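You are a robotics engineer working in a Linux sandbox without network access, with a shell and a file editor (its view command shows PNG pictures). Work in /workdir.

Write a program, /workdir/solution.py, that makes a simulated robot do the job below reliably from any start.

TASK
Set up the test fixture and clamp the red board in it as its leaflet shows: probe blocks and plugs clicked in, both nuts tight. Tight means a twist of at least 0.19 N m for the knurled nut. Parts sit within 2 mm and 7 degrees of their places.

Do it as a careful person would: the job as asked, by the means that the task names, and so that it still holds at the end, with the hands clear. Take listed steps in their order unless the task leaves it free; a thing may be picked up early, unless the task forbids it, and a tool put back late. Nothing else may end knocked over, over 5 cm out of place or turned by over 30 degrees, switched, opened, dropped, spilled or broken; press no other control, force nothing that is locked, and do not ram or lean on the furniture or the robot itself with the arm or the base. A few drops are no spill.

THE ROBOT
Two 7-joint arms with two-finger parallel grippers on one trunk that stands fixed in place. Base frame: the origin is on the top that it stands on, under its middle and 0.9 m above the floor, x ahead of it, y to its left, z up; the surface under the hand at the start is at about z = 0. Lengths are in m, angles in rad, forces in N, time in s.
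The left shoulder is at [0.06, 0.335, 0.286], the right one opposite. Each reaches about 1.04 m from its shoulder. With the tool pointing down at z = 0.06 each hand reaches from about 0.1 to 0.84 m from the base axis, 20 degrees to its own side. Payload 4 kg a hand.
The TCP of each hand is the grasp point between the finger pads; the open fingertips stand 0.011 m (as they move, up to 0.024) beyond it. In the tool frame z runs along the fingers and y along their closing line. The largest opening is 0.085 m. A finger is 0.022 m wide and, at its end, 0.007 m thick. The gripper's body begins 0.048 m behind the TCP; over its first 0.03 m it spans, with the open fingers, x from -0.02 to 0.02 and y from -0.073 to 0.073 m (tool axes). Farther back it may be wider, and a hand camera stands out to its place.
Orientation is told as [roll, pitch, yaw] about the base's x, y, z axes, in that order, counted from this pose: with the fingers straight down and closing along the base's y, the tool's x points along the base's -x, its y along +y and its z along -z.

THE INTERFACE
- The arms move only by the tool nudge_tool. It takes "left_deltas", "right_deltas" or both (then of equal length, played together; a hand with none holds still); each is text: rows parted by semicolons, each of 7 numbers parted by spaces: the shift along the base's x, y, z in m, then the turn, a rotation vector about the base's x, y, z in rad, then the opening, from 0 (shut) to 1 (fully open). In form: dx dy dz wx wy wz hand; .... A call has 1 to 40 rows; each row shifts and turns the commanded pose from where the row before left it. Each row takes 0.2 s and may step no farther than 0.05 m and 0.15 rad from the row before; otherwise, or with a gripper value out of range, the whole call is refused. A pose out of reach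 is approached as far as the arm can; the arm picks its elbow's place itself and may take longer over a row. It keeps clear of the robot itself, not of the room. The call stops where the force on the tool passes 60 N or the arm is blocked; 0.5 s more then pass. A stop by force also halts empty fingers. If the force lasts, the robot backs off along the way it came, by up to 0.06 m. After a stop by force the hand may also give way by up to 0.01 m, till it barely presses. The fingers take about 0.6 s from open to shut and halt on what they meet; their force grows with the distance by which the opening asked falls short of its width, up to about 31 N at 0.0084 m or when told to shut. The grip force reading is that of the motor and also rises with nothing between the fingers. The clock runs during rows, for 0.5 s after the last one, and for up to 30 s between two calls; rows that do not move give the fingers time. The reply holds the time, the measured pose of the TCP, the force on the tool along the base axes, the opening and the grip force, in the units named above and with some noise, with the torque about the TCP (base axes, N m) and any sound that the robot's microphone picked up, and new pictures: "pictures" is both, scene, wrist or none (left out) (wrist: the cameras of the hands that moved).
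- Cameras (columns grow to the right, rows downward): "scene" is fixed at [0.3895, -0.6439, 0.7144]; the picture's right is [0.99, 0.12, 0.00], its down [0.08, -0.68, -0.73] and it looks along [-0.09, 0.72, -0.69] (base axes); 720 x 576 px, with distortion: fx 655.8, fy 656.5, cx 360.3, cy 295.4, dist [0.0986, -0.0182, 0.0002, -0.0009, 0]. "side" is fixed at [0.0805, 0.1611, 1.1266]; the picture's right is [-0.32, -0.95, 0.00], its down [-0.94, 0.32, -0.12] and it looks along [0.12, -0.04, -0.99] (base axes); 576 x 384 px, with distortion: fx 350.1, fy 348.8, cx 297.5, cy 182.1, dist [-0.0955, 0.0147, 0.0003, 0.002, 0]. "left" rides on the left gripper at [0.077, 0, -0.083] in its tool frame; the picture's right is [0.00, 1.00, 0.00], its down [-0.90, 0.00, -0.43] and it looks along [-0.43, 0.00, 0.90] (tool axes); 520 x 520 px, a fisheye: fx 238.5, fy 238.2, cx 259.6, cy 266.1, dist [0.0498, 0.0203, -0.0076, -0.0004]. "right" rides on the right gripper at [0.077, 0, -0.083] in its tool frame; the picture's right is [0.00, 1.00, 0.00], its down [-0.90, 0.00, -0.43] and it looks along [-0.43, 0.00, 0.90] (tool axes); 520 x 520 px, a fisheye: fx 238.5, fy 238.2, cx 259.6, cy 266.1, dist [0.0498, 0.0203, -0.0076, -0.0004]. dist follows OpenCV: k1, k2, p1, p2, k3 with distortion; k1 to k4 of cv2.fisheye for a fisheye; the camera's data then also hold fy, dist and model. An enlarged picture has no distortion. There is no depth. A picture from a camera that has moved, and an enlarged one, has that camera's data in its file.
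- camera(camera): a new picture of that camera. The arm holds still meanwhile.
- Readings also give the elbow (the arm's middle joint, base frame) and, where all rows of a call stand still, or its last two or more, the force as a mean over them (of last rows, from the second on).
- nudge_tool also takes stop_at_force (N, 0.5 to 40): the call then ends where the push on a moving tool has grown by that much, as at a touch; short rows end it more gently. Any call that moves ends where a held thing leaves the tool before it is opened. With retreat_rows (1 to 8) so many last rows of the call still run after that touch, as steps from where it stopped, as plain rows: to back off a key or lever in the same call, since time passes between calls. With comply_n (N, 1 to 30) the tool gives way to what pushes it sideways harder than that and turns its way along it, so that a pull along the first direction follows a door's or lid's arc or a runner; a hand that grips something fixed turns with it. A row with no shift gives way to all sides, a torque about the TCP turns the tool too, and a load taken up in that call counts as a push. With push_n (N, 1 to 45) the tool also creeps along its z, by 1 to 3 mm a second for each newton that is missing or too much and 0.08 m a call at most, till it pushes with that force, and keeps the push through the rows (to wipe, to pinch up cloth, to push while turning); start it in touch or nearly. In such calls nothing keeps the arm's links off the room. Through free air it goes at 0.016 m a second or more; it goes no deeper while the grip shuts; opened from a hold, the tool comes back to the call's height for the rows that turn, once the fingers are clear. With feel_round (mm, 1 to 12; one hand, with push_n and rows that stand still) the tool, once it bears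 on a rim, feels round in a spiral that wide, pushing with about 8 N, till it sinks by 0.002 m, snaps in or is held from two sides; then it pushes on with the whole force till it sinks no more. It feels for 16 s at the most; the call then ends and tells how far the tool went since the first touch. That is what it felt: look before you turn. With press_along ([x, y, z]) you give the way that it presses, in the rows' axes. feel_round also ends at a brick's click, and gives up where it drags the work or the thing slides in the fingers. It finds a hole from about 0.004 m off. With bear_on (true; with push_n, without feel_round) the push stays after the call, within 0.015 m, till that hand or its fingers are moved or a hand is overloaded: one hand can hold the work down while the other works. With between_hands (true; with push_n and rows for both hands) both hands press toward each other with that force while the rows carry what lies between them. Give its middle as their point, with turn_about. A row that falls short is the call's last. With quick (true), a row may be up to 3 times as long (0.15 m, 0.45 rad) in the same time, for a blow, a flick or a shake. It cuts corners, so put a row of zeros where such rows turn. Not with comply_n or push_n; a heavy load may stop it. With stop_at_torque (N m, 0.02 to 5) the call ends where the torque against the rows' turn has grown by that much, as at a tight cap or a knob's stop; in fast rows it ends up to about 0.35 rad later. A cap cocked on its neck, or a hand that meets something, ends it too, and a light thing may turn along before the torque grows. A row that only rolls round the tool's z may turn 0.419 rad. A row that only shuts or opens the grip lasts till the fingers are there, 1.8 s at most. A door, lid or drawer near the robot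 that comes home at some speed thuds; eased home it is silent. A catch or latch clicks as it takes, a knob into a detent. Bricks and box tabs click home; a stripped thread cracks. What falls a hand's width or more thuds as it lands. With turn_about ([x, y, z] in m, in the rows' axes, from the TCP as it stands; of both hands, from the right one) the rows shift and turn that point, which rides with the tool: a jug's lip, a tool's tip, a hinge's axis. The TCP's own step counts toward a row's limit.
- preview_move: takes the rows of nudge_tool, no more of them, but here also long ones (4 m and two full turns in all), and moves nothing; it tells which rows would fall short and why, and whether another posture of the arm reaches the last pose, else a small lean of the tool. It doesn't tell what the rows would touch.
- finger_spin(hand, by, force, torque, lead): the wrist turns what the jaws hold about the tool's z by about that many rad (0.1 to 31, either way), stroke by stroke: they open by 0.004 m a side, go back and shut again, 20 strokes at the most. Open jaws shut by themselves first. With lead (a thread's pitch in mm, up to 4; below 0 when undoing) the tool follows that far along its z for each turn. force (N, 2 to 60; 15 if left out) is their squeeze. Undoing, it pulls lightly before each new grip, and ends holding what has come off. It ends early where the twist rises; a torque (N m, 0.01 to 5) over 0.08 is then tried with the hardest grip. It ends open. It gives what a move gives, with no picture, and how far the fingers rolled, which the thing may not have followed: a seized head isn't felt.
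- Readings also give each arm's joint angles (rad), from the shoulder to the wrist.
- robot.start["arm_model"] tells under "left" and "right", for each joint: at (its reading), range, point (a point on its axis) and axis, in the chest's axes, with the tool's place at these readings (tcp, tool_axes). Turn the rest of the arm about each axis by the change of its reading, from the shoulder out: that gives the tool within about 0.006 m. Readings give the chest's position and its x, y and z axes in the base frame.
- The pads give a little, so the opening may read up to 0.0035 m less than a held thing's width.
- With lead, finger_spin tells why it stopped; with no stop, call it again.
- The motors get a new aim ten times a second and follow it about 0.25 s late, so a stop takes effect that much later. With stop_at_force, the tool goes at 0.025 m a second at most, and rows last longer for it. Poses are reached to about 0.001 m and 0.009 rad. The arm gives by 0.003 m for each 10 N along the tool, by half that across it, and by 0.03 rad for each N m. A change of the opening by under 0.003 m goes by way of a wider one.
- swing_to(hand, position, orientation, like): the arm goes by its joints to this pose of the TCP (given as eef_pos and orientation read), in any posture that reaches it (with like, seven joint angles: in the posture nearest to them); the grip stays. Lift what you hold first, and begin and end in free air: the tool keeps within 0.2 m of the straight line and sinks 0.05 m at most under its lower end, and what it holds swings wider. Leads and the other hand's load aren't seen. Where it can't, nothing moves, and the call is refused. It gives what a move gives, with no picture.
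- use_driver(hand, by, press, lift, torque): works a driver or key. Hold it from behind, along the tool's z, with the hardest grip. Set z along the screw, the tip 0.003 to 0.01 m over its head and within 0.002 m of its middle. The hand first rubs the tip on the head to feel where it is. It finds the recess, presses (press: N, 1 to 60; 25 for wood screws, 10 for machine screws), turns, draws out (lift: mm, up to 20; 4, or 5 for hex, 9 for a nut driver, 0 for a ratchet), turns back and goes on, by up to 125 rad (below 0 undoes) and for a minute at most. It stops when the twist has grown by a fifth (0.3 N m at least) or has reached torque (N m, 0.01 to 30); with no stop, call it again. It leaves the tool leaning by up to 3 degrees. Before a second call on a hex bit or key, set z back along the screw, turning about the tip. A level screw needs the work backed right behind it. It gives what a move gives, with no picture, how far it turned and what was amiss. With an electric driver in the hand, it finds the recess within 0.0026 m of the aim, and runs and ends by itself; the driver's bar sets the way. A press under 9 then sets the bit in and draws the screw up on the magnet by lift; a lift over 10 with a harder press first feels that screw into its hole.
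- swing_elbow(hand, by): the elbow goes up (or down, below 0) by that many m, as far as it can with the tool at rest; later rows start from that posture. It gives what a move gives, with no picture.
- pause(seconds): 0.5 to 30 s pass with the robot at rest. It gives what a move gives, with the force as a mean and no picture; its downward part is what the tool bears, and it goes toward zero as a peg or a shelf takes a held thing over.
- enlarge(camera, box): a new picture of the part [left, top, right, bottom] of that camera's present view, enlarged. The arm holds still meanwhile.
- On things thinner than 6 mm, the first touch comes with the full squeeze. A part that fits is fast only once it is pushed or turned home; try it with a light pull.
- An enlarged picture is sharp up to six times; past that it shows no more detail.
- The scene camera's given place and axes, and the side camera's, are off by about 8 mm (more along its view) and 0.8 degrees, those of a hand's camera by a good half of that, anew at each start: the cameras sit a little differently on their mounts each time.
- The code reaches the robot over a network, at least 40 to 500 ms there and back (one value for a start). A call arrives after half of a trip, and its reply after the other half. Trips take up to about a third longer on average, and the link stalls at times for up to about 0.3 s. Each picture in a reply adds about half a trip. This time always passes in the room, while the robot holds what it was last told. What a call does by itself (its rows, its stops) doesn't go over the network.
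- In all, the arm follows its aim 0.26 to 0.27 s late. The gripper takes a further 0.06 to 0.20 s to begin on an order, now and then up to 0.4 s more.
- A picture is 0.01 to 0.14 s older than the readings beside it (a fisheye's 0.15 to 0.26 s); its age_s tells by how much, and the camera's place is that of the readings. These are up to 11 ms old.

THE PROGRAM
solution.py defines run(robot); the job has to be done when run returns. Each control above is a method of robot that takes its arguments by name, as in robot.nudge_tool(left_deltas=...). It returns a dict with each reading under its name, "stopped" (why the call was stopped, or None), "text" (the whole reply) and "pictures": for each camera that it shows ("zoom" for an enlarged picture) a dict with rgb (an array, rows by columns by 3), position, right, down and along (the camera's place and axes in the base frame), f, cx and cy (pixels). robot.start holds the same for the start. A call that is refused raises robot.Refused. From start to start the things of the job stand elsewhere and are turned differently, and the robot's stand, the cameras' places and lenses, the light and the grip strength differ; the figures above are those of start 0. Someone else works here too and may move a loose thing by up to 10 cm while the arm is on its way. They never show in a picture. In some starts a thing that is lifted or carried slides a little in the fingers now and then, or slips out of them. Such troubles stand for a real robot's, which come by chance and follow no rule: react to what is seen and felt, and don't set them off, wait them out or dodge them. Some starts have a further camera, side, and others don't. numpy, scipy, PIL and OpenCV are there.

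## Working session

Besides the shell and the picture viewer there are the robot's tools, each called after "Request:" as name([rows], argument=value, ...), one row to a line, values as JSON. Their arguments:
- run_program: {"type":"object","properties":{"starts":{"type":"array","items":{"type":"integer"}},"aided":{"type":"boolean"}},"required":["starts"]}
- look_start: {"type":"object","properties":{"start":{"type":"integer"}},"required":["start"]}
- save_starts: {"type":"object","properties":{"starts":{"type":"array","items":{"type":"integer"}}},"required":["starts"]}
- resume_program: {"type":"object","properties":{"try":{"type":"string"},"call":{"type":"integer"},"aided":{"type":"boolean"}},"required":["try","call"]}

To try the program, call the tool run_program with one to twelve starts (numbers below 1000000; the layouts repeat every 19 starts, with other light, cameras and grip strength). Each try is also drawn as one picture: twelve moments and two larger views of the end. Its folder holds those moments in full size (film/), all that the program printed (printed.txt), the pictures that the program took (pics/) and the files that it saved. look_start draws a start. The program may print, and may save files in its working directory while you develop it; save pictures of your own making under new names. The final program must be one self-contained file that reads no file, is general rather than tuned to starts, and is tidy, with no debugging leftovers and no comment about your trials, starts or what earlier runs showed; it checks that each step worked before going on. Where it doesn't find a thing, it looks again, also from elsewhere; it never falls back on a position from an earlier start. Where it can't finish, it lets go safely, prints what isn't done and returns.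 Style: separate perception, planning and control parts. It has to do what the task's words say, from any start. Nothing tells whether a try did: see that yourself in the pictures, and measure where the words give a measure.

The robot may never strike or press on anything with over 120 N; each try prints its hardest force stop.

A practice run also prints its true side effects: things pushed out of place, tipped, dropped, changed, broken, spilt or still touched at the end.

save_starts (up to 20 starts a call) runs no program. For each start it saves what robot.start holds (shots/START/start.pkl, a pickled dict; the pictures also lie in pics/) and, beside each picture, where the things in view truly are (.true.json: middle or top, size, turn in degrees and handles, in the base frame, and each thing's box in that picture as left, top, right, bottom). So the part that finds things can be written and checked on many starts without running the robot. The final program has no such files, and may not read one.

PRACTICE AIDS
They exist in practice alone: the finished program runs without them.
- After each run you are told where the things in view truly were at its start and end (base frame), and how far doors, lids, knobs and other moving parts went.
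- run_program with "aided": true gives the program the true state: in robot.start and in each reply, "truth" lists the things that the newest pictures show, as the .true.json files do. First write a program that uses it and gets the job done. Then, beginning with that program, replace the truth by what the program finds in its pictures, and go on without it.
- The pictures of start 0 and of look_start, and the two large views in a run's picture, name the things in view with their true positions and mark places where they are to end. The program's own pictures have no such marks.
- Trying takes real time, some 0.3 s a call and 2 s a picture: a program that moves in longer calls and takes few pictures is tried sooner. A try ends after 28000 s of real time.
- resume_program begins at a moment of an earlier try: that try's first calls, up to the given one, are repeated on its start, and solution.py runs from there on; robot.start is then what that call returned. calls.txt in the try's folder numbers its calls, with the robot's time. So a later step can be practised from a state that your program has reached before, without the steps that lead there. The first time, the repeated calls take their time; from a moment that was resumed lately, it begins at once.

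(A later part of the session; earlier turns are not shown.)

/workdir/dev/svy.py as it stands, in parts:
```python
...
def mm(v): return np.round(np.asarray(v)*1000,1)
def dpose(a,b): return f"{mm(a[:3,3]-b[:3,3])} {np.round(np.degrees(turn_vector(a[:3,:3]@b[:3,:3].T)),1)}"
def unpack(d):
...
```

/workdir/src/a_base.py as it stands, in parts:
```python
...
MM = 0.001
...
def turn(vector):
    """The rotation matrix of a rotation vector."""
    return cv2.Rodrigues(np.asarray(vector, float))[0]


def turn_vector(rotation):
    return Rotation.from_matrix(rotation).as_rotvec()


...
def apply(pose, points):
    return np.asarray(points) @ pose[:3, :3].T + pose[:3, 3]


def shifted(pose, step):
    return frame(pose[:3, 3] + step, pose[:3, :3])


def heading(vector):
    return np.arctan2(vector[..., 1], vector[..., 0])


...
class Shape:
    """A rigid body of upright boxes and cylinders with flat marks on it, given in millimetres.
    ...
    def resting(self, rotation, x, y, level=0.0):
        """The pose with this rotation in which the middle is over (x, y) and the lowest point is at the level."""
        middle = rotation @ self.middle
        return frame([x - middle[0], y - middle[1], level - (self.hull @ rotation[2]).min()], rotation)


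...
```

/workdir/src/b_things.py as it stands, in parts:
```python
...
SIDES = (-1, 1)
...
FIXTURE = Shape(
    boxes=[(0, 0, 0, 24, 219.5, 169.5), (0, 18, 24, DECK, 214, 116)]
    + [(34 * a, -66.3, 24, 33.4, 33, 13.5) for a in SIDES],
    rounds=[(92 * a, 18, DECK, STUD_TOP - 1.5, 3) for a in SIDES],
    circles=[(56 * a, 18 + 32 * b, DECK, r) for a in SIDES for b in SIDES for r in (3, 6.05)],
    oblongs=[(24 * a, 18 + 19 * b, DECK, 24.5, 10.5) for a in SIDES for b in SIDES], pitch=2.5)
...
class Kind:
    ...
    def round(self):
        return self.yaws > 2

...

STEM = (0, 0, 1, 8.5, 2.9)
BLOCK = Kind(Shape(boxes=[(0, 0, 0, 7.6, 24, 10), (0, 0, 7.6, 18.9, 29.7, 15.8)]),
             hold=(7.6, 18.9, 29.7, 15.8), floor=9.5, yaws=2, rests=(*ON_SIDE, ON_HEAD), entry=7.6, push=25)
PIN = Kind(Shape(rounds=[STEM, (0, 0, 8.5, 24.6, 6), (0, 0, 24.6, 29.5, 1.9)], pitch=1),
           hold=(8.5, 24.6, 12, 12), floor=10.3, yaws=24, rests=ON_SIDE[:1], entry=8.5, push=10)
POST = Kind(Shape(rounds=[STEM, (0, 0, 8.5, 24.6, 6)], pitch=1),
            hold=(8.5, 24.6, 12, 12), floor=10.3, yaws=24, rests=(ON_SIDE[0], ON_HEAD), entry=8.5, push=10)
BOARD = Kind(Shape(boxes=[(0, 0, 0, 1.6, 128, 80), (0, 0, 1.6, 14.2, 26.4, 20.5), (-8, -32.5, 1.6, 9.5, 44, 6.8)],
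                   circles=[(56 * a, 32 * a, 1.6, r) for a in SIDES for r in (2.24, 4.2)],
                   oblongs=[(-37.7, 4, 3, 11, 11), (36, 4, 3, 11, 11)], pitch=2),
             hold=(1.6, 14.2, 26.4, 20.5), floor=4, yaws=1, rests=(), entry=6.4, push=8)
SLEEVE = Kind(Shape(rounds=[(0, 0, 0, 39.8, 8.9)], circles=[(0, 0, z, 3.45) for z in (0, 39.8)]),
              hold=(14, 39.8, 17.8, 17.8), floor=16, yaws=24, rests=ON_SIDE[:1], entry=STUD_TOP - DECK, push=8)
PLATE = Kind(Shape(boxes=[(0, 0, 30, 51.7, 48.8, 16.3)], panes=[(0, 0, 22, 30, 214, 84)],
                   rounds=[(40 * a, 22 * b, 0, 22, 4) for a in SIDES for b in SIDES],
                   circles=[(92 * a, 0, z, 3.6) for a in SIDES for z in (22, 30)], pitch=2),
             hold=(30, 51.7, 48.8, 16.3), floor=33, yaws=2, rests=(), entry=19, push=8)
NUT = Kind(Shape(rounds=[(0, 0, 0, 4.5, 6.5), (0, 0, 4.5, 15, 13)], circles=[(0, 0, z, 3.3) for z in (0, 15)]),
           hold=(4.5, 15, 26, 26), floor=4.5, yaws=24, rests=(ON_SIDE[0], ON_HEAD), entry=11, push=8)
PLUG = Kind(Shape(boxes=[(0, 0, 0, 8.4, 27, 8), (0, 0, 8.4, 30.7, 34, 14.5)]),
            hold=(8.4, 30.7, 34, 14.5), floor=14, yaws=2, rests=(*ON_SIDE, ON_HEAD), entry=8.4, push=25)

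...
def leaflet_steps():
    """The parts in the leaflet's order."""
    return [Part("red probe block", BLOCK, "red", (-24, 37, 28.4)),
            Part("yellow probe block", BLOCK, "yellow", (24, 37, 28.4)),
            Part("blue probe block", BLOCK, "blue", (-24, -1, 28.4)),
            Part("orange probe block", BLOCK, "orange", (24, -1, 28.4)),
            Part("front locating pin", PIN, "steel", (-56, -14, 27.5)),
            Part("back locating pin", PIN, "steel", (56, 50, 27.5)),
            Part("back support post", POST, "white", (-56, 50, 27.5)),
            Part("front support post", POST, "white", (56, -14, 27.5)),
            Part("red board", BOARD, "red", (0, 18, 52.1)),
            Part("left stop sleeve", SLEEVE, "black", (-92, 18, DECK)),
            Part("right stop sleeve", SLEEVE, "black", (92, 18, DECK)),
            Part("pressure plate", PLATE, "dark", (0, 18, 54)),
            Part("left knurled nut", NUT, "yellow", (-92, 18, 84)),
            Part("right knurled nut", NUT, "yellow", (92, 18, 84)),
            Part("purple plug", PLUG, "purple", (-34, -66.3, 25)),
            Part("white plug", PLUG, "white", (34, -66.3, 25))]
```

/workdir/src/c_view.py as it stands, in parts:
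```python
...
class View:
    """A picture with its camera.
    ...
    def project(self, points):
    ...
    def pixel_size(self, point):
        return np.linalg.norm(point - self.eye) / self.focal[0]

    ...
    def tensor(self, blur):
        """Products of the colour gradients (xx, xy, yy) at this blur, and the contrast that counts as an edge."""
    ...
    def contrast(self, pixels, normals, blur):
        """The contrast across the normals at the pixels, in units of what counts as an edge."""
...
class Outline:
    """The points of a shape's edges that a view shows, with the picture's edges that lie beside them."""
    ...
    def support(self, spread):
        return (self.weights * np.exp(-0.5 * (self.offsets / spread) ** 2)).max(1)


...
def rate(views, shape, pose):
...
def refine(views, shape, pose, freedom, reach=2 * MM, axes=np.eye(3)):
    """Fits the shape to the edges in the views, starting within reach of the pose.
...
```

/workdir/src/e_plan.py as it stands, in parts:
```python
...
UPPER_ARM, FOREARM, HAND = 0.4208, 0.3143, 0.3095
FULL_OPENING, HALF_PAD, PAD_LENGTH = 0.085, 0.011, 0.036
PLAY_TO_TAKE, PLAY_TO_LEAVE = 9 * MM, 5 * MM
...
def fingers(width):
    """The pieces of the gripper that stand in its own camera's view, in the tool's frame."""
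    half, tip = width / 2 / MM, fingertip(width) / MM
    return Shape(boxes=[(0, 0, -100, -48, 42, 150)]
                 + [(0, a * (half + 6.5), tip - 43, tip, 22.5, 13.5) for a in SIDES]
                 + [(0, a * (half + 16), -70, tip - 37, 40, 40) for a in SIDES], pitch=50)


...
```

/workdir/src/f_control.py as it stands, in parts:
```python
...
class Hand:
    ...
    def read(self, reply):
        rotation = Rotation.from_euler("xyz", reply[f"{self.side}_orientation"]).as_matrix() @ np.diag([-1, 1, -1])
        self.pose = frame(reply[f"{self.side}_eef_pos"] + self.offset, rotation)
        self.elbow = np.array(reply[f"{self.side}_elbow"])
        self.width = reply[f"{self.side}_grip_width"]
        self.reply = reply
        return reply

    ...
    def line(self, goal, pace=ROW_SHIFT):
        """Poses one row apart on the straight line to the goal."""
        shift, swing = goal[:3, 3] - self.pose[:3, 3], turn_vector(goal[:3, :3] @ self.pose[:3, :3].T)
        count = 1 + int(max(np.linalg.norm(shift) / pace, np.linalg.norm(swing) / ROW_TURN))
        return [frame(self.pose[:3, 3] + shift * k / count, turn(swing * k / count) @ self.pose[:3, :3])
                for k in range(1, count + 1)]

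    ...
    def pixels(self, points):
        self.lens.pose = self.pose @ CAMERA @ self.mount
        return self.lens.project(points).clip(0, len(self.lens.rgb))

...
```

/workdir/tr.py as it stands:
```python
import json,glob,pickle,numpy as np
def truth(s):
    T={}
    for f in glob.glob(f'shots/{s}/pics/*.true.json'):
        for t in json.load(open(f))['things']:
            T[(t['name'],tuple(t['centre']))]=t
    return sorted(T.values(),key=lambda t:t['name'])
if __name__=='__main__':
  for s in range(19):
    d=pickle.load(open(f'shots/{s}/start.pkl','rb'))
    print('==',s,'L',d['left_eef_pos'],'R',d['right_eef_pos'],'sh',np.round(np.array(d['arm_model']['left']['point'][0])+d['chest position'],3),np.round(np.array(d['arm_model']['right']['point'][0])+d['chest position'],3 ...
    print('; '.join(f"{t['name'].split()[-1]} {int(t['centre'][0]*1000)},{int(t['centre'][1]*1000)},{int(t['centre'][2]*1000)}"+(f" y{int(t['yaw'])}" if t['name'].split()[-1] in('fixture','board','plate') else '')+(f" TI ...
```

```bash
cd /workdir && python3 dev/show.py '016_start0' 136 300
```

```text
== 016_start0
[137 183s] fixture v012 0.66 166 [-0.2 -0.3 -0.5] [-0.1 -0.1 -0.2]
[137 183s] seated? block 0.89 94 [0.3 0 -0.6] [0 -0.3 -0.1]
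[137 183s] SEATED blue probe block
[137 183s] PLAN orange probe block R seat 1.26 lean 18 18 w 29.7 short 0 real 457
[141 193s] confirm v013 0.76 last 0.8 [-1.8 0.7 -0.1] [2. 1.7 -0.1] at [78.1 245.2 9.3] tilt 3
[144 198s] TROUBLE the fingers missed it
[146 201s] PLAN orange probe block R seat 2.2 lean 21 18 w 29.7 short 0 real 478
[150 206s] confirm v014 0.0 last 0.05 [-3.8 7.3 0.1] [-1.9 -1.8 4.5] at [74. 252.8 9.5] tilt 0
[150 206s] TROUBLE it is not where it was
[168 237s] NOTE [('block', 'orange', 0.42)] lost []
[168 237s] PLAN orange probe block L seat 2.09 lean 35 36 w 15.8 short 0 real 535
[169 240s] TROUBLE there is no clear route for the left hand
[169 240s] PLAN orange probe block R seat 2.29 lean 32 27 w 29.7 short 0 real 540
[174 253s] confirm v015 0.78 last 0.68 [10.3 0.6 5.3] [-3.2 -4.2 -1.4] at [7.2 249.7 9.5] tilt 0
[174 253s] again orange probe block
[174 253s] PLAN orange probe block R seat 2.86 lean 27 27 w 29.7 short 0 real 559
[178 258s] confirm v016 0.9 last 0.89 [-0.3 -0.2 0] [0. 0 0.] at [6.9 249.5 9.5] tilt 0
[181 263s] took w 30.0 of 29.7 [0.4 0 -0.5] [0. 0 0.]
[183 268s] fixture v017 0.63 222 [-0.2 0.6 -0.2] [0 -0.1 -0.3]
[184 268s] held v018 0.88 60 [-0.2 0 -0.1] [0.1 -0.8 -0.2] | free 0.88 [-1. 0 1.6] [0.2 1.1 -0.2]
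[186 272s] r 5 push25 f3 [368.2 105.9 63.9] F [-0.4, -0.5, 0.1] w 0.03 went: [-0.0001, -0.0002, -0.0006] | heard: snap | row 5 (right hand): SANK
[186 272s] drive True from [-0.6 -0.3 10.7] [0.2 0.1 0.1] to [-0.6 -0.4 0] [0.1 -0.5 0.1]
[189 274s] fixture v019 0.72 109 [-0.1 -0.3 -2.7] [0 -0.2 0]
[189 274s] seated? block 0.85 82 [-0.3 0.3 2.1] [0.5 -0.3 0]
[189 274s] again orange probe block
[189 274s] PLAN orange probe block R seat 0.21 lean 1 0 w 15.8 short 0 real 598
[194 282s] confirm v020 0.9 last 0.88 [0.8 0 0.1] [0.5 -0.2 -0.3] at [362.1 107.1 37.9] tilt 1
[194 282s] SEATED orange probe block
[194 282s] PLAN front locating pin R seat 0.38 lean 18 18 w 12.0 short 0 real 611
[200 296s] confirm v021 0.63 last 0.38 [-0.9 -0.8 0] [0. 0 0.] at [186.8 432.4 14.3] tilt 0
[203 301s] took w 12.1 of 12.0 [-0.5 0 0.7] [0. 0 0.]
[206 306s] fixture v022 0.76 256 [-0.7 -0.4 0.3] [0.1 0.1 0.1]
[207 306s] held v023 0.7 84 [-2.5 0.6 0.8] [0.6 0.5 -0.2] | free 0.72 [-3. 0.5 1.9] [0.6 1.2 -0.2]
[209 315s] r 5 push10 f3 [348.7 184.9 63.8] F [0.1, -0.8, 1.2] w 0.0121 went: [0.0008, 0.0012, 0.0] | row 5 (right hand): SANK
[209 315s] drive True from [-0.9 0.8 11.5] [0.2 0.2 -0.2] to [-0.6 2.9 -1.8] [-0.2 0.6 -0.2]
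[213 319s] fixture v024 0.69 167 [-0.2 0.6 -0.4] [0 0.1 -0.2]
[213 319s] seated? pin 0.51 128 [0 -0.2 -0.8] [-0.6 0 0]
[213 319s] SEATED front locating pin
[213 319s] PLAN back locating pin R seat 0.25 lean 9 9 w 12.0 short 0 real 671
[217 326s] confirm v025 0.79 last 0.68 [-0.7 0.8 0] [0 0 -0.] at [522.2 251.2 14.3] tilt 0
[220 331s] took w 12.1 of 12.0 [0.2 0 0.6] [0. 0 0.]
[222 335s] fixture v026 0.69 225 [-0.1 0 0.2] [0.2 0 -0.1]
[223 335s] held v027 0.75 55 [-1.5 0.9 -0.2] [-0.3 -1.8 -0.1] | free 0.75 [-2.6 0.8 1.5] [-0.2 -1.1 0]
[225 345s] r 5 push10 f3 [412.6 71.1 63.4] F [0.4, 0.8, 0.7] w 0.0121 went: [-0.0007, -0.0011, 0.0] | row 5 (right hand): SANK
[225 345s] drive True from [-0.2 0.6 12.2] [0.5 -0.1 0.2] to [-0.9 0 -1.6] [1.6 -0.7 0.9]
[228 348s] fixture v028 0.64 182 [-0.3 -0.3 0.2] [0.2 0.1 0.1]
[228 348s] seated? pin 0.72 111 [-0.7 -0.6 -2.9] [-0.2 0.1 0]
[228 348s] again back locating pin
[228 348s] PLAN back locating pin R seat 0.35 lean 16 18 w 12.0 short 0 real 726
[232 356s] confirm v029 0.77 last 0.78 [1.1 -0.6 0.7] [0.5 1.2 0] at [412.6 74.8 41.9] tilt 2
[232 356s] SEATED back locating pin
[232 356s] PLAN back support post R seat 0.12 lean 0 0 w 12.0 short 0 real 739
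[236 361s] confirm v030 0.63 last 0.62 [-0.5 0.8 0] [0 0 0.] at [520.1 100.6 11.8] tilt 0
[239 366s] took w 11.9 of 12.0 [1.1 0 -0.9] [0. 0 0.]
[241 369s] fixture v031 0.78 206 [0.9 -0.3 0.8] [-0.1 0.1 0.2]
[242 369s] held v032 0.69 37 [-1.1 0.6 0] [0.4 -0.3 0] | free 0.77 [-3.5 0.6 4.] [0.3 1.1 0]
[244 373s] r 5 push10 f3 [412.1 185.4 60.3] F [0.0, -1.3, 0.7] w 0.0119 went: [-0.0002, -0.0001, -0.0059] | row 5 (right hand): SANK
[244 373s] drive True from [0.3 0.1 11.8] [-0.2 0 -0.2] to [0.1 -0.3 -1.7] [-0.3 0.2 -0.2]
[247 376s] fixture v033 0.62 134 [-0.2 -0.3 -0.8] [-0.1 -0.1 0]
[247 376s] seated? post 0.72 96 [0.4 0.2 -1.9] [0.1 1.5 0]
[247 376s] again back support post
[247 376s] PLAN back support post R seat 0.41 lean 17 18 w 12.0 short 0 real 773
[251 382s] confirm v034 0.79 last 0.78 [-1. 2.9 0.5] [7.6 1.5 -0.1] at [412.2 187.9 39.] tilt 7
[254 386s] took w 11.9 of 12.0 [0.4 0 0.2] [0. 0 0.]
[256 389s] fixture v035 0.88 121 [-0.2 -0.1 0.1] [0. 0 0.]
[257 389s] held v036 0.53 29 [-0.5 0.2 -0.1] [0 -1.1 0] | free 0.56 [-2.3 0.1 1.1] [0 -2.6 0]
[260 402s] r 5 push10 f3 [410.6 183.8 63.5] F [-0.7, 1.0, 0.3] w 0.0119 went: [-0.0012, -0.0016, -0.0002] | row 5 (right hand): SANK
[260 402s] drive True from [-0.4 -0.5 10.5] [0.5 -0.2 0] to [-1.1 -1.2 -1.6] [2.7 -1.4 0.1]
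[263 404s] fixture v037 0.73 137 [0.1 -0.3 -0.5] [0 0 -0.]
[263 404s] seated? post 0.76 58 [0.9 -0.8 -3.5] [0 0.5 0]
[263 404s] again back support post
[263 404s] PLAN back support post R seat 0.4 lean 21 18 w 12.0 short 0 real 821
[267 408s] confirm v038 0.75 last 0.8 [-1.2 2.2 0.6] [5.4 3.6 0.3] at [411.7 187.7 39.2] tilt 8
[270 413s] took w 11.8 of 12.0 [-1.4 0 0.7] [0. 0 0.]
[272 416s] fixture v039 0.87 137 [0. 0.1 0.1] [0 0.1 0]
[273 416s] held v040 0.63 28 [-2.1 0.8 -0.7] [0 -4.8 0] | free 0.77 [-4.2 0.7 2.2] [0 -4.5 0]
[275 426s] r 5 push10 f3 [410.8 183.3 64.9] F [0.1, 0.0, 0.5] w 0.0119 went: [-0.0007, -0.0022, 0.0] | row 5 (right hand): SANK
[275 426s] drive True from [-0.9 -0.9 10.8] [-0.4 0.1 -0.2] to [-1.1 -2.5 -1.4] [2.3 -0.7 0.2]
[278 430s] fixture v041 0.69 95 [0 -0.2 -0.5] [0. 0.1 0]
[278 430s] seated? post 0.77 57 [0.9 -0.3 -3.5] [0.6 0.6 0]
[278 430s] again back support post
[278 430s] PLAN back support post R seat 0.28 lean 7 9 w 12.0 short 0 real 867
[282 435s] confirm v042 0.79 last 0.78 [-0.2 1.8 0.7] [0.9 1.6 0.1] at [412.2 187. 39.6] tilt 3
[282 435s] SEATED back support post
[282 435s] PLAN front support post R seat 0.21 lean 9 9 w 12.0 short 0 real 875
[286 440s] confirm v043 0.59 last 0.52 [-0.7 -0.1 0] [0. 0 0.] at [122.9 143.3 11.8] tilt 0
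[289 445s] took w 12.2 of 12.0 [-0.8 0 1.2] [0. 0 0.]
[291 448s] fixture v044 0.7 181 [-0.1 -0.2 0] [0 0 0.]
[292 448s] held v045 0.79 38 [-0.8 0.7 -0.1] [0.1 -1.8 0] | free 0.8 [-2.6 0.6 2.6] [0 -0.9 0]
[294 453s] r 5 push10 f3 [349.2 76.6 63.9] F [-0.9, -0.5, 0.9] w 0.0122 went: [-0.0002, 0.0, -0.0071] | row 5 (right hand): SANK
[294 453s] drive True from [0.1 0.9 12.4] [-0.4 0.4 0.1] to [0.5 -0.1 -1.8] [-0.8 0.6 0.1]
[297 456s] fixture v046 0.61 113 [-0.1 0.1 -0.4] [0 0.1 0.2]
[297 456s] seated? post 0.72 90 [0.8 0 -3.1] [0.4 0.2 0]
[297 456s] again front support post
[297 456s] PLAN front support post R seat 0.49 lean 19 18 w 12.0 short 0 real 909
```

```bash
cd /workdir && cat dev/lib.py && cat > dev/kept.py <<'EOF'
"""loads the views that the hooks kept (development only)"""
from lib import *
import pickle,glob,re
np.set_printoptions(precision=2,suppress=True,linewidth=200)
def mm(v): return np.round(np.asarray(v)*1000,1)
def dpose(a,b): return f"{mm(a[:3,3]-b[:3,3])} {np.round(np.degrees(turn_vector(a[:3,:3]@b[:3,:3].T)),1)}"
KN={'plug':PLUG,'nut':NUT,'pin':PIN,'plate':PLATE,'block':BLOCK,'board':BOARD,'sleeve':SLEEVE,'post':POST}
KNAME={v:k for k,v in KN.items()}
def cover_shape(b,r):
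    for k in KN.values():
        if len(b)==len(k.shape.boxes) and len(r)==len(k.shape.rounds) and np.allclose(b,k.shape.boxes,atol=1e-3) and np.allclose(r,k.shape.rounds,atol=1e-3): return k.shape
    if not len(b)+len(r): return Shape(panes=[(0,0,0,1,1,1)])
    return Shape(boxes=b/MM,rounds=r/MM,pitch=50)
def unpack(d):
    g=d['given']; pic=dict(position=g[:3,3],right=g[:3,0],down=g[:3,1],along=g[:3,2],f=d['focal'][0],fy=d['focal'][1],cx=d['centre'][0],cy=d['centre'][1],rgb=cv2.imdecode(d['png'],1))
    if d['fisheye'] is not None: pic.update(model='fisheye',dist=d['fisheye'])
    v=View(pic,cover=[(cover_shape(b,r),p) for b,r,p in d['cover']],white=d['white']); v.pose=d['pose']; return v
def load(f):
    if not f.endswith('.pkl'):
        run,k=f.split(':'); f=glob.glob(f'/workdir/runs/{run.replace("_","_start")}/v{int(k):03d}_*.pkl')[0]
    d=pickle.load(open(f,'rb')); d['views']=[unpack(v) for v in d['views']]; d['file']=f
    d['tag']=f.split('/')[-2].replace('start','')+':'+f.split('/')[-1][1:4]
    if 'kind' in d: d['kind']=KN[d['kind']]
    return d
def drawn(v,items,size=400,label=''):
    im=np.clip((v.rgb/max(v.white.max(),np.percentile(v.rgb,98)))**0.75*235,0,255).astype(np.uint8); k=size/len(im); im=cv2.resize(im,(size,size),interpolation=cv2.INTER_AREA)
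    for (shape,pose),c in zip(items,[(0,255,0),(255,0,255),(0,160,255)]):
        for u in Outline(v,shape,pose).pixels: cv2.circle(im,(int(((u[0]+.5)*k-.5)*16),int(((u[1]+.5)*k-.5)*16)),15,c,-1,cv2.LINE_AA,4)
    cv2.putText(im,label,(3,14),0,0.45,(255,255,0),1,cv2.LINE_AA); return im
def sheet(ims,cols=3,name='/workdir/dev/a.png'):
    ims=list(ims)+[0*ims[0]]*(-len(ims)%cols)
    cv2.imwrite(name,np.vstack([np.hstack(ims[i:i+cols]) for i in range(0,len(ims),cols)])[...,::-1])
if __name__=='__main__':
    import sys; ims=[]
    for a in sys.argv[1:]:
        d=load(a); shape=d['kind'].shape if 'kind' in d else FIXTURE
        ims+=[drawn(v,[(shape,d['fit']),(shape,d['pose'])],label=d['tag']) for v in d['views']]
    sheet(ims)
EOF
cd dev && OMP_NUM_THREADS=1 python3 kept.py 016_9:65 016_0:76 016_0:78 016_0:86 016_0:75 016_0:34 016_0:80
```

```text
"""loads the src files into one namespace (development only)"""
import glob,sys
sys.path[:0]=['/workdir/dev','/workdir']
for _f in sorted(glob.glob('/workdir/src/*.py')): exec(compile(open(_f).read(),_f,'exec'))
```

View /workdir/dev/a.png

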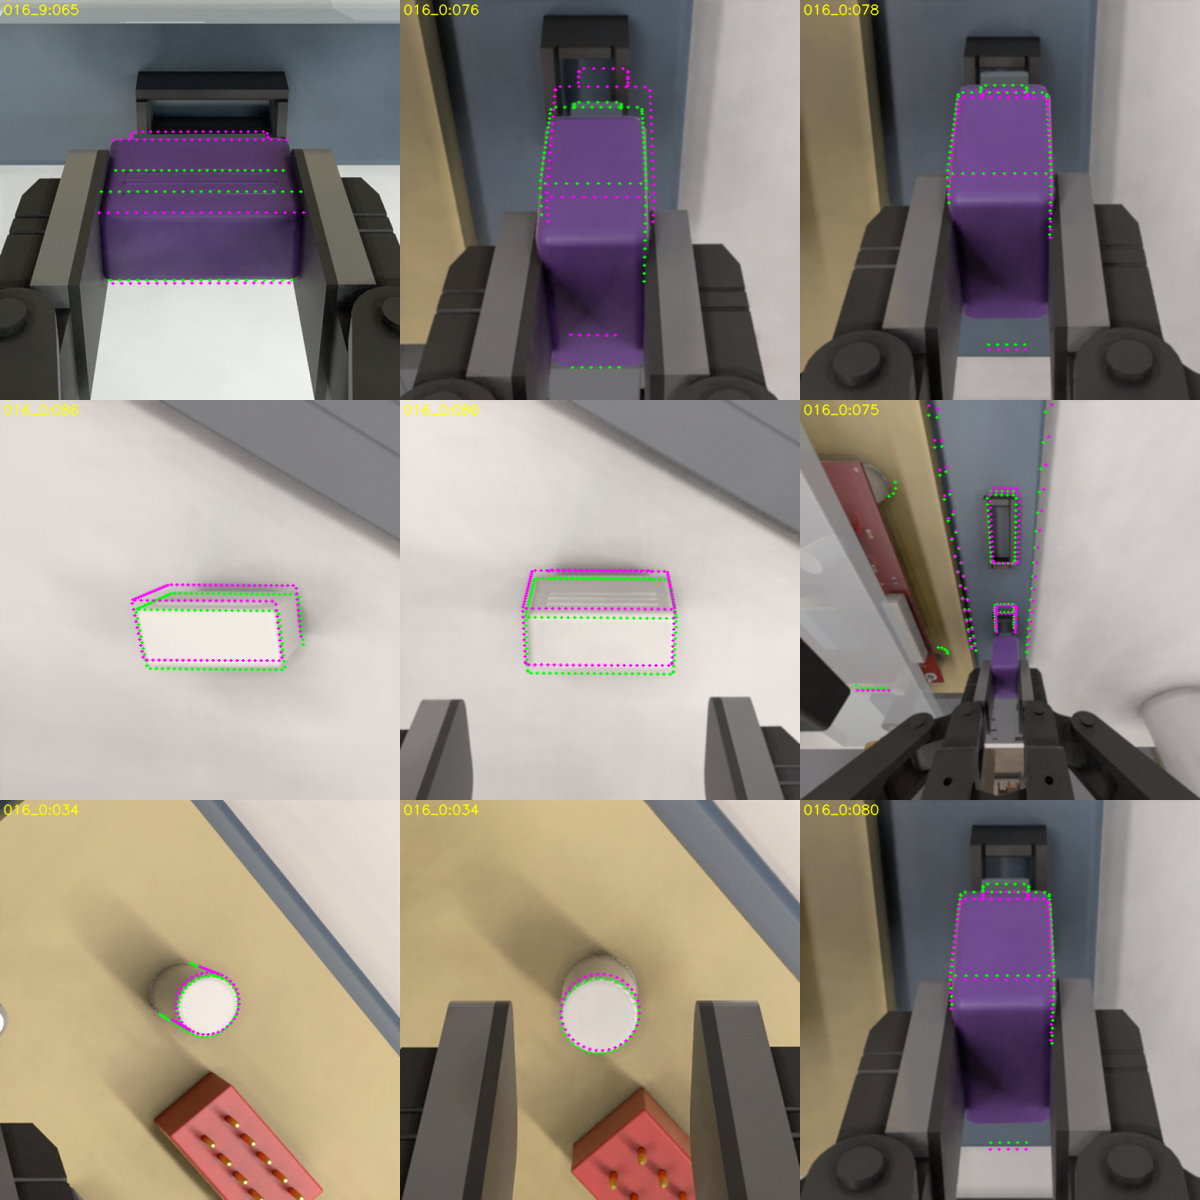

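```bash
cd /workdir && python3 - <<'EOF'
from tr import truth
for t in truth(0):
    if t['name'].split()[-1] in('plug','post','pin','nut','block'): print({k:v for k,v in t.items() if k not in('box','box_px')})
EOF
python3 dev/show.py '016_start9' 205 300 | cut -c1-200 | grep -v "fixture v"; python3 dev/show.py '016_start6' 122 150 | cut -c1-200
```

```text
{'name': 'coding plug', 'centre': [0.094, -0.25, 0.016], 'size': [0.034, 0.015, 0.031], 'yaw': 29.0, 'tilt': 0, 'foot_top_z': [0.0, 0.031]}
{'name': 'knurled nut', 'centre': [0.491, 0.311, 0.008], 'size': [0.026, 0.026, 0.015], 'yaw': 101.0, 'tilt': 0, 'foot_top_z': [0.0, 0.015]}
{'name': 'knurled nut', 'centre': [0.401, 0.398, 0.021], 'size': [0.026, 0.026, 0.015], 'yaw': -65.0, 'tilt': 0, 'foot_top_z': [0.013, 0.028]}
{'name': 'locating pin', 'centre': [0.187, 0.433, 0.016], 'size': [0.012, 0.012, 0.031], 'yaw': 60.0, 'tilt': 0, 'foot_top_z': [0.0, 0.031]}
{'name': 'locating pin', 'centre': [0.522, 0.25, 0.016], 'size': [0.012, 0.012, 0.031], 'yaw': 171.0, 'tilt': 0, 'foot_top_z': [0.0, 0.031]}
{'name': 'probe block', 'centre': [0.499, 0.059, 0.012], 'size': [0.03, 0.016, 0.023], 'yaw': -79.0, 'tilt': 0, 'foot_top_z': [0.0, 0.023]}
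{'name': 'probe block', 'centre': [0.242, 0.089, 0.012], 'size': [0.03, 0.016, 0.023], 'yaw': -4.0, 'tilt': 0, 'foot_top_z': [0.0, 0.023]}
{'name': 'probe block', 'centre': [0.213, 0.147, 0.012], 'size': [0.03, 0.016, 0.023], 'yaw': -152.0, 'tilt': 0, 'foot_top_z': [0.0, 0.023]}
{'name': 'probe block', 'centre': [0.078, 0.244, 0.012], 'size': [0.03, 0.016, 0.023], 'yaw': 33.0, 'tilt': 0, 'foot_top_z': [0.0, 0.023]}
{'name': 'support post', 'centre': [0.52, 0.1, 0.012], 'size': [0.012, 0.012, 0.025], 'yaw': -79.0, 'tilt': 0, 'foot_top_z': [0.0, 0.025]}
{'name': 'support post', 'centre': [0.122, 0.143, 0.012], 'size': [0.012, 0.012, 0.025], 'yaw': 179.0, 'tilt': 0, 'foot_top_z': [0.0, 0.025]}
== 016_start9
[206 363s] held v028 0.73 47 [-1.8 0.4 0.2] [0.2 0.2 0] | free 0.77 [-3.5 0.4 3.4] [0.2 1.7 0]
[208 384s] r 5 push10 f3 [412. 189.9 62.5] F [1.9, -1.0, 9.0] w 0.012 went: [0.0003, 0.0014, -0.0001]
[208 384s] drive True from [-0.3 0.5 11.7] [0 0.1 -0.1] to [-0.4 3.3 -1.6] [-1.4 -0.1 -1.5]
[211 387s] seated? post 0.82 97 [-0.4 0.1 -0.8] [0.7 1. 0]
[211 387s] SEATED back support post
[211 387s] PLAN front support post R STAGE 0.24 lean 0 0 w 12.0 short 0 real 796
[215 404s] confirm v030 0.7 last 0.72 [0.5 0.9 0] [0 0 -0.6] at [405.6 254.7 6.] tilt 90
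[218 409s] took w 11.6 of 12.0 [-0.7 0 0.2] [0. 0 0.]
[223 421s] again front support post
[223 421s] PLAN front support post L seat 2.94 lean 36 54 w 12.0 short 4.0 real 835
[228 432s] confirm v031 0.6 last 0.55 [0.3 -0.6 -1.8] [0.1 0 0.9] at [181. 48.2 6.] tilt 90
[231 438s] took w 11.8 of 12.0 [0.3 0 -0.1] [0. 0 0.]
[234 445s] held v033 0.72 33 [-0.5 -0.1 -0.6] [0.1 1.9 0.1] | free 0.85 [-2.6 -0.1 2.2] [0.1 1.4 0.1]
[237 456s] l 5 push10 f3 [337.7 56.9 59.6] F [-0.4, -0.2, 0.7] w 0.0118 went: [0.0003, 0.0, 0.0001] | row 5 (left hand): SANK
[237 456s] drive True from [-1. 0.9 7.3] [0.1 -0.4 -0.3] to [-0.5 -0.3 -1.5] [0.8 0.4 -1.9]
[239 459s] again front support post
[239 459s] PLAN front support post L seat 0.12 lean 1 0 w 12.0 short 0 real 893
[243 469s] confirm v034 0.89 last 0.89 [0.2 -0.3 -3.3] [-1.3 -0.4 0] at [348.3 74.3 39.7] tilt 0
[246 475s] took w 11.9 of 12.0 [0 0 -0.3] [0. 0 0.]
[247 492s] l 5 push10 f2 [348.4 74.1 60.7] F [-2.6, 0.3, 8.1] w 0.0119 went: [0.0004, -0.0001, -0.0001]
[247 492s] drive True from [0 0 -0.6] [0. 0 0.] to [0.5 -0.2 -0.8] [0.2 0.4 -0.7]
[251 498s] seated? post 0.84 95 [0.3 -0.4 -0.7] [-0.9 -0.5 0]
[251 498s] SEATED front support post
[251 498s] PLAN red board L seat 0.31 lean 7 0 w 20.5 short 0 real 954
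[255 506s] confirm v036 0.74 last 0.69 [0.1 -0.2 2.1] [0.7 0.1 0.3] at [229.5 -67.9 16.8] tilt 7
[258 511s] took w 21.9 of 20.5 [-0.1 0 1.3] [0. 0 0.]
[259 514s] l 22 [282.4 -22.3 169.9] F [0.4, -0.6, 0.3] w 0.0001 row 9 (left hand): the held thing left the tool
[259 514s] TROUBLE the left hand was stopped on its way
[283 540s] NOTE [('board', 'red', 0.58)] lost []
[283 540s] PLAN red board L seat 0.32 lean 12 0 w 20.5 short 0 real 1029
[288 552s] confirm v037 0.63 last 0.64 [0.4 -0.2 -0.3] [-0.6 0.4 0.2] at [243.6 -15.8 22.5] tilt 12
[292 560s] took w 22.2 of 20.5 [0.2 0 -0.8] [0. 0 0.]
[295 565s] held v039 0.63 228 [-0.3 -0.3 -0.2] [-0.1 0.2 0] | free 0.72 [-0.2 -0.3 -0.8] [0 0.1 0]
[297 586s] l 5 push8 f3 [382.8 129.1 79.5] F [-3.8, 3.4, 10.3] w 0.0222 went: [0.002, 0.0004, 0.0005]
[297 586s] drive True from [-0.1 -0.7 9.4] [0 -0.2 0] to [2.3 -0.2 0.6] [0.6 0.3 -1.7]
[300 589s] seated? board 0.68 269 [0.3 0 0.2] [0.2 -0.1 0.4]
[300 589s] SEATED red board
[300 589s] PLAN left stop sleeve L seat 0.06 lean 0 0 w 17.8 short 0 real 1124
== 016_start6
[123 163s] calib [(([2.3, -1. , 2.9]), ([13.8, -4.4, 7.7]))] [0.6 1.3 0] [0 0 -0.6] n 5
[123 163s] again blue probe block
[123 163s] PLAN blue probe block R seat 0.25 lean 0 0 w 15.8 short 0 real 426
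[127 170s] confirm v009 0.8 last 0.73 [2. -0.7 0] [0 0 -0.3] at [143.9 115.8 9.5] tilt 0
[130 176s] TROUBLE the fingers missed it
[132 178s] PLAN blue probe block R seat 0.27 lean 0 0 w 15.8 short 0 real 442
[136 186s] confirm v010 0.0 last 0.01 [4.3 7.5 0] [0. 0 5.2] at [148.2 123.3 9.5] tilt 0
[136 186s] TROUBLE it is not where it was
```

```bash
cd /workdir && python3 - <<'EOF'
import re
def sub(f,a,b,n=1):
    s=open(f).read(); assert s.count(a)>=1,(f,a); assert n!=1 or s.count(a)==1,(f,a,s.count(a)); open(f,'w').write(s.replace(a,b))
f='src/b_things.py'
sub(f,"STEM = (0, 0, 1, 8.5, 2.9)","STEM = (0, 0, 1, 9, 2.9)")
sub(f,"(0, 0, 8.5, 24.6, 6), (0, 0, 24.6, 29.5, 1.9)]","(0, 0, 9, 24.8, 5.95), (0, 0, 24.8, 29.5, 1.9)]")
sub(f,"[STEM, (0, 0, 8.5, 24.6, 6)]","[STEM, (0, 0, 9, 24.8, 5.95)]")
sub(f,"hold=(8.5, 24.6, 12, 12), floor=10.3","hold=(9, 24.8, 12, 12), floor=10.8",2)
sub(f,"entry=8.5, push=10","entry=9, push=10",2)
sub(f,", 27.5))",", 27))",4)
sub(f,"-66.3, 25))","-66.3, 28))",2)
sub(f,"entry=8.4, push=25","entry=5.4, push=25")
sub('src/e_plan.py',"[(0, a * (half + 16), -70, tip - 37, 40, 40) for a in SIDES]","[(0, a * (half + 20), -70, tip - 37, 40, 39) for a in SIDES]")
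sub('src/e_plan.py',"FULL_OPENING, HALF_PAD, PAD_LENGTH = 0.085, 0.011, 0.036","FULL_OPENING, HALF_PAD = 0.085, 0.011")
EOF
cat > dev/t6.py <<'EOF'
from kept import *
import itertools,time
G=globals()
def mkprobe(rule):
    def probe(self,reach):
        blur=rule(self,reach)
        steps = np.arange(-np.ceil(reach / blur) - 1, np.ceil(reach / blur) + 2) * blur
        profile = self.view.contrast(self.pixels[:, None] + steps[:, None] * self.normals[:, None], self.normals[:, None], blur)
        before, here, after = profile[:, :-2], profile[:, 1:-1], profile[:, 2:]
        self.offsets = steps[1:-1] + blur * np.clip(0.5 * (after - before) / np.maximum(2 * here - before - after, 1e-6), -1, 1)
        self.weights = np.where((here > before) & (here >= after), here ** 2 / (1 + here ** 2), 0)
        self.strengths = self.weights * (1 + 0.3 * np.log1p(here))
    return probe
D=[load(f) for f in sorted(glob.glob('/workdir/runs/016_*/v*_confirm.pkl'))]
print('px',np.percentile([1000*v.pixel_size(d['fit'][:3,3]) for d in D for v in d['views']],[5,50,95]))
for b in (1.,2.,3.,4.):
    Outline.probe=mkprobe(lambda o,r:b); R={}
    for d in D:
        k=KNAME[d['kind']]+('w' if d['colour']=='white' else ''); sh=d['kind'].shape
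        if rate(d['views'][1:],sh,d['fit']).score<0.1: continue
        f=refine(d['views'],sh,d['fit'],np.array([.001,.001,.0001,0,0,.01]),1*MM).pose
        off=max(rate(d['views'][1:],sh,shifted(f,0.007*turn(Z*a)@X)).score for a in (0.4,2,3.5,5))
        R.setdefault(k,[]).append((rate(d['views'],sh,f).score,rate(d['views'][1:],sh,f).score,off))
    print(b,'; '.join(f"{k} {np.min(v,0)[0]:.2f}/{np.min(v,0)[1]:.2f} off {np.mean(v,0)[2]:.2f}" for k,v in R.items()))
EOF
cd dev && OMP_NUM_THREADS=1 python3 t6.py
```

```text
px [0.13 0.17 0.68]
1.0 block 0.57/0.36 off 0.19; pin 0.50/0.32 off 0.14; postw 0.50/0.50 off 0.14; board 0.61/0.61 off 0.19; sleeve 0.67/0.57 off 0.20; plate 0.46/0.45 off 0.12; nut 0.58/0.55 off 0.17; plug 0.51/0.47 off 0.18; plugw 0.30/0.21 off 0.24
2.0 block 0.58/0.39 off 0.18; pin 0.49/0.32 off 0.13; postw 0.43/0.44 off 0.13; board 0.55/0.53 off 0.16; sleeve 0.61/0.51 off 0.16; plate 0.39/0.34 off 0.11; nut 0.50/0.48 off 0.16; plug 0.42/0.43 off 0.13; plugw 0.26/0.18 off 0.19
3.0 block 0.51/0.29 off 0.16; pin 0.45/0.29 off 0.12; postw 0.39/0.26 off 0.11; board 0.47/0.49 off 0.15; sleeve 0.60/0.42 off 0.14; plate 0.29/0.26 off 0.09; nut 0.48/0.34 off 0.14; plug 0.39/0.30 off 0.10; plugw 0.25/0.12 off 0.16
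4.0 block 0.45/0.27 off 0.15; pin 0.41/0.29 off 0.10; postw 0.34/0.21 off 0.10; board 0.39/0.41 off 0.13; sleeve 0.60/0.40 off 0.12; plate 0.23/0.21 off 0.08; nut 0.44/0.32 off 0.12; plug 0.39/0.30 off 0.07; plugw 0.23/0.15 off 0.16
```

```bash
cd /workdir/dev && cat > t7.py <<'EOF'
from kept import *
import sys
ims=[]
for a in sys.argv[1:]:
    d=load(a)
    for v in d['views'][-1:]:
        sh=d['kind'].shape; c=v.project(apply(d['fit'],sh.middle)); h=int(sh.reach*1.0/v.pixel_size(d['fit'][:3,3]))
        im=cv2.getRectSubPix(v.rgb,(2*h,2*h),tuple(map(float,c))); k=600/(2*h); im=cv2.resize(im,(600,600),interpolation=cv2.INTER_CUBIC).astype(float)
        lo,hi=np.percentile(im,[1,99.5]); im=(np.clip((im-lo)/(hi-lo),0,1)*255).astype(np.uint8)
        o=Outline(v,sh,d['fit']); sp=max(0.9,0.3*MM/v.pixel_size(d['fit'][:3,3])); o.probe(3*sp); s=o.support(sp)
        for u,w in zip(o.pixels,s): q=(u-c+h)*k-.5; cv2.circle(im,(int(q[0]*16),int(q[1]*16)),24,(int(255*(1-w)),int(255*w),0),-1,cv2.LINE_AA,4)
        ims.append(im); print(v.tensor(1.0)[1])
sheet(ims,2)
EOF
OMP_NUM_THREADS=1 python3 t7.py 016_0:86 016_3:68 016_3:64 016_0:21
```

```text
0.008
0.008
0.008
0.008
```

View /workdir/dev/a.png

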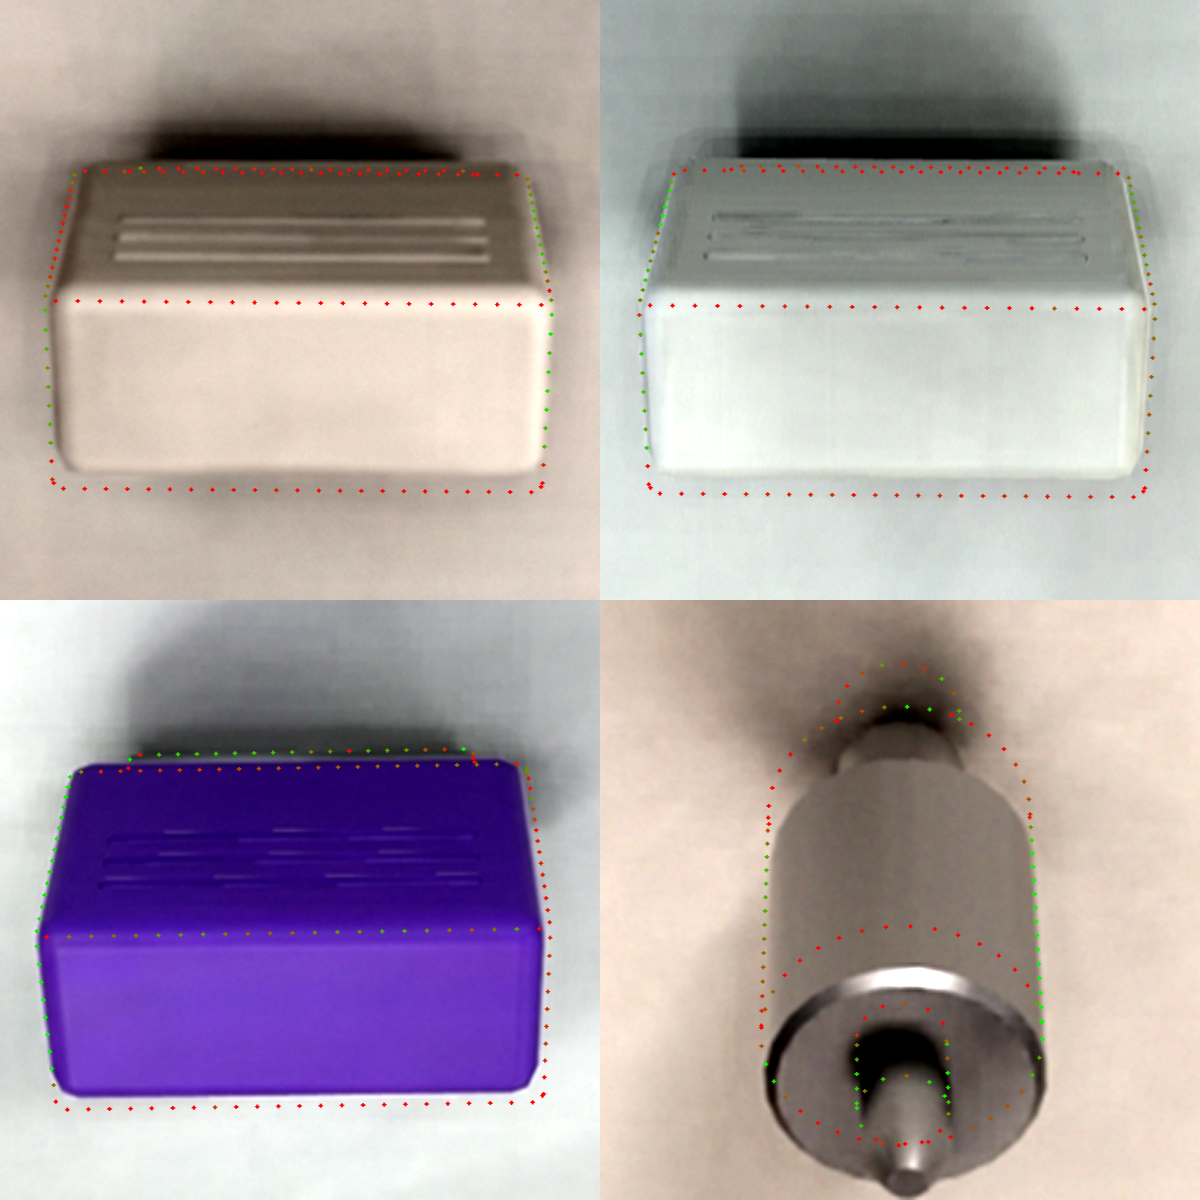

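```bash
cd /workdir/dev && cat > t8.py <<'EOF'
from kept import *
import os; os.chdir('/workdir'); from tr import truth
R={}
for s in (0,3,6,9):
    T=truth(s); line=[]
    for f in sorted(glob.glob(f'/workdir/runs/016_start{s}/v*_confirm.pkl')):
        d=load(f); k=d['kind']; sh=k.shape; m=apply(d['fit'],sh.middle)
        c=[t for t in T if np.linalg.norm(m[:2]-t['centre'][:2])<0.006 and KN.get(t['name'].split()[-1]) is k and not t['tilt']]
        if not c or rate(d['views'][1:],sh,d['fit']).score<0.1: continue
        p=sh.resting(turn(Z*heading(d['fit'][:3,0])),*m[:2],c[0]['foot_top_z'][0])
        q=refine(d['views'],sh,p,np.array([.003,.003,.003,0,0,0 if k.round else .02]),3*MM)
        l=refine(d['views'][1:],sh,p,np.array([.003,.003,0,0,0,0 if k.round else .02]),3*MM)
        side='L' if False else ''
        e=mm(apply(q.pose,sh.middle)-apply(p,sh.middle)); t=mm(apply(q.pose,sh.middle)[:2]-c[0]['centre'][:2])
        line.append(f"{KNAME[k]} z{e[2]:+.1f} xy{t} s{q.score:.2f} l{l.score:.2f}"); R.setdefault(KNAME[k],[]).append(e[2])
    print(s,'; '.join(line))
print({k:(round(np.mean(v),1),round(np.std(v),1)) for k,v in R.items()})
EOF
OMP_NUM_THREADS=1 python3 t8.py
```

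```text
0 block z+1.0 xy[ 0.5 -1.3] s0.66 l0.91; block z+1.7 xy[0.4 1.5] s0.49 l0.89; block z+0.4 xy[0.  0.4] s0.76 l0.87; block z-0.5 xy[0.2 1. ] s0.65 l0.67; pin z+2.7 xy[-0.1 -0.8] s0.63 l0.72; pin z+1.3 xy[0.2 1.2] s0.81 l0.80; post z+1.4 xy[0.1 0.7] s0.69 l0.74; post z+0.2 xy[1.  0.3] s0.59 l0.75; sleeve z-0.7 xy[0.5 1.1] s0.88 l0.84; sleeve z+0.9 xy[ 0.9 -1.1] s0.76 l0.85; plate z+1.1 xy[-0.2  1.2] s0.48 l0.50; nut z+0.8 xy[1.7 0.8] s0.62 l0.74; nut z+0.8 xy[ 1.7 -0. ] s0.61 l0.59; plug z-0.5 xy[-0.8  0.8] s0.51 l0.60
3 block z+0.1 xy[ 0.8 -0.2] s0.84 l0.84; block z+0.2 xy[-0.9 -0. ] s0.82 l0.85; block z+0.4 xy[-0.3 -0.5] s0.72 l0.88; pin z+1.3 xy[-0.9 -0.5] s0.81 l0.80; pin z+2.1 xy[-0.3  0.2] s0.75 l0.81; post z+1.9 xy[ 0.4 -0. ] s0.65 l0.76; post z+1.4 xy[-1.  -0.6] s0.71 l0.75; board z+1.5 xy[-0.1 -0.8] s0.60 l0.62; sleeve z-1.0 xy[-1.1 -1.3] s0.82 l0.84; sleeve z+2.0 xy[-0.8 -1. ] s0.76 l0.87; plate z+0.2 xy[-1.9 -0.7] s0.53 l0.55; nut z-0.4 xy[-0.6 -0.9] s0.67 l0.67; nut z-1.4 xy[-1.7  1.4] s0.71 l0.70; plug z-1.1 xy[-2.3 -0.1] s0.56 l0.56
6 block z+1.1 xy[ 0.6 -0. ] s0.73 l0.86; block z+0.3 xy[ 0.1 -0.6] s0.86 l0.89; block z+0.3 xy[ 1.9 -1.2] s0.80 l0.87; block z-0.5 xy[ 0.3 -0.8] s0.81 l0.90; pin z+1.7 xy[ 0.5 -0.2] s0.75 l0.70; post z+1.7 xy[-0.1 -0.2] s0.62 l0.67; post z+0.6 xy[ 0.4 -0.8] s0.60 l0.57; sleeve z+0.5 xy[ 0.9 -1.3] s0.80 l0.84; sleeve z+0.6 xy[ 2.1 -1.5] s0.81 l0.87; plate z+0.4 xy[1.5 0.5] s0.53 l0.53; nut z+0.1 xy[1.2 1.5] s0.67 l0.69; nut z-0.7 xy[-0.6  0.1] s0.71 l0.73; plug z-1.2 xy[-0.3 -0.1] s0.57 l0.57
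9 block z-0.5 xy[-0.4  0.5] s0.83 l0.82; block z-0.7 xy[-0.5  1.3] s0.84 l0.87; block z+0.1 xy[-0.2  0.5] s0.83 l0.85; block z+0.8 xy[0.5 0.5] s0.76 l0.86; pin z+0.4 xy[0.  0.1] s0.78 l0.81; pin z+0.1 xy[-1.1  0.5] s0.81 l0.82; post z+0.6 xy[-1.1 -0.1] s0.68 l0.72; sleeve z-0.6 xy[0.4 0. ] s0.85 l0.84; sleeve z-0.4 xy[-0.1  0. ] s0.86 l0.85; plate z+0.1 xy[0.6 0.7] s0.63 l0.61; nut z-1.0 xy[-0.8  0.1] s0.75 l0.74; nut z-0.9 xy[-0.3  1.3] s0.73 l0.72; plug z-0.8 xy[0.2 0.4] s0.58 l0.54
{'block': (np.float64(0.3), np.float64(0.7)), 'pin': (np.float64(1.4), np.float64(0.8)), 'post': (np.float64(1.1), np.float64(0.6)), 'sleeve': (np.float64(0.2), np.float64(0.9)), 'plate': (np.float64(0.5), np.float64(0.4)), 'nut': (np.float64(-0.3), np.float64(0.8)), 'plug': (np.float64(-0.9), np.float64(0.3)), 'board': (np.float64(1.5), np.float64(0.0))}
```

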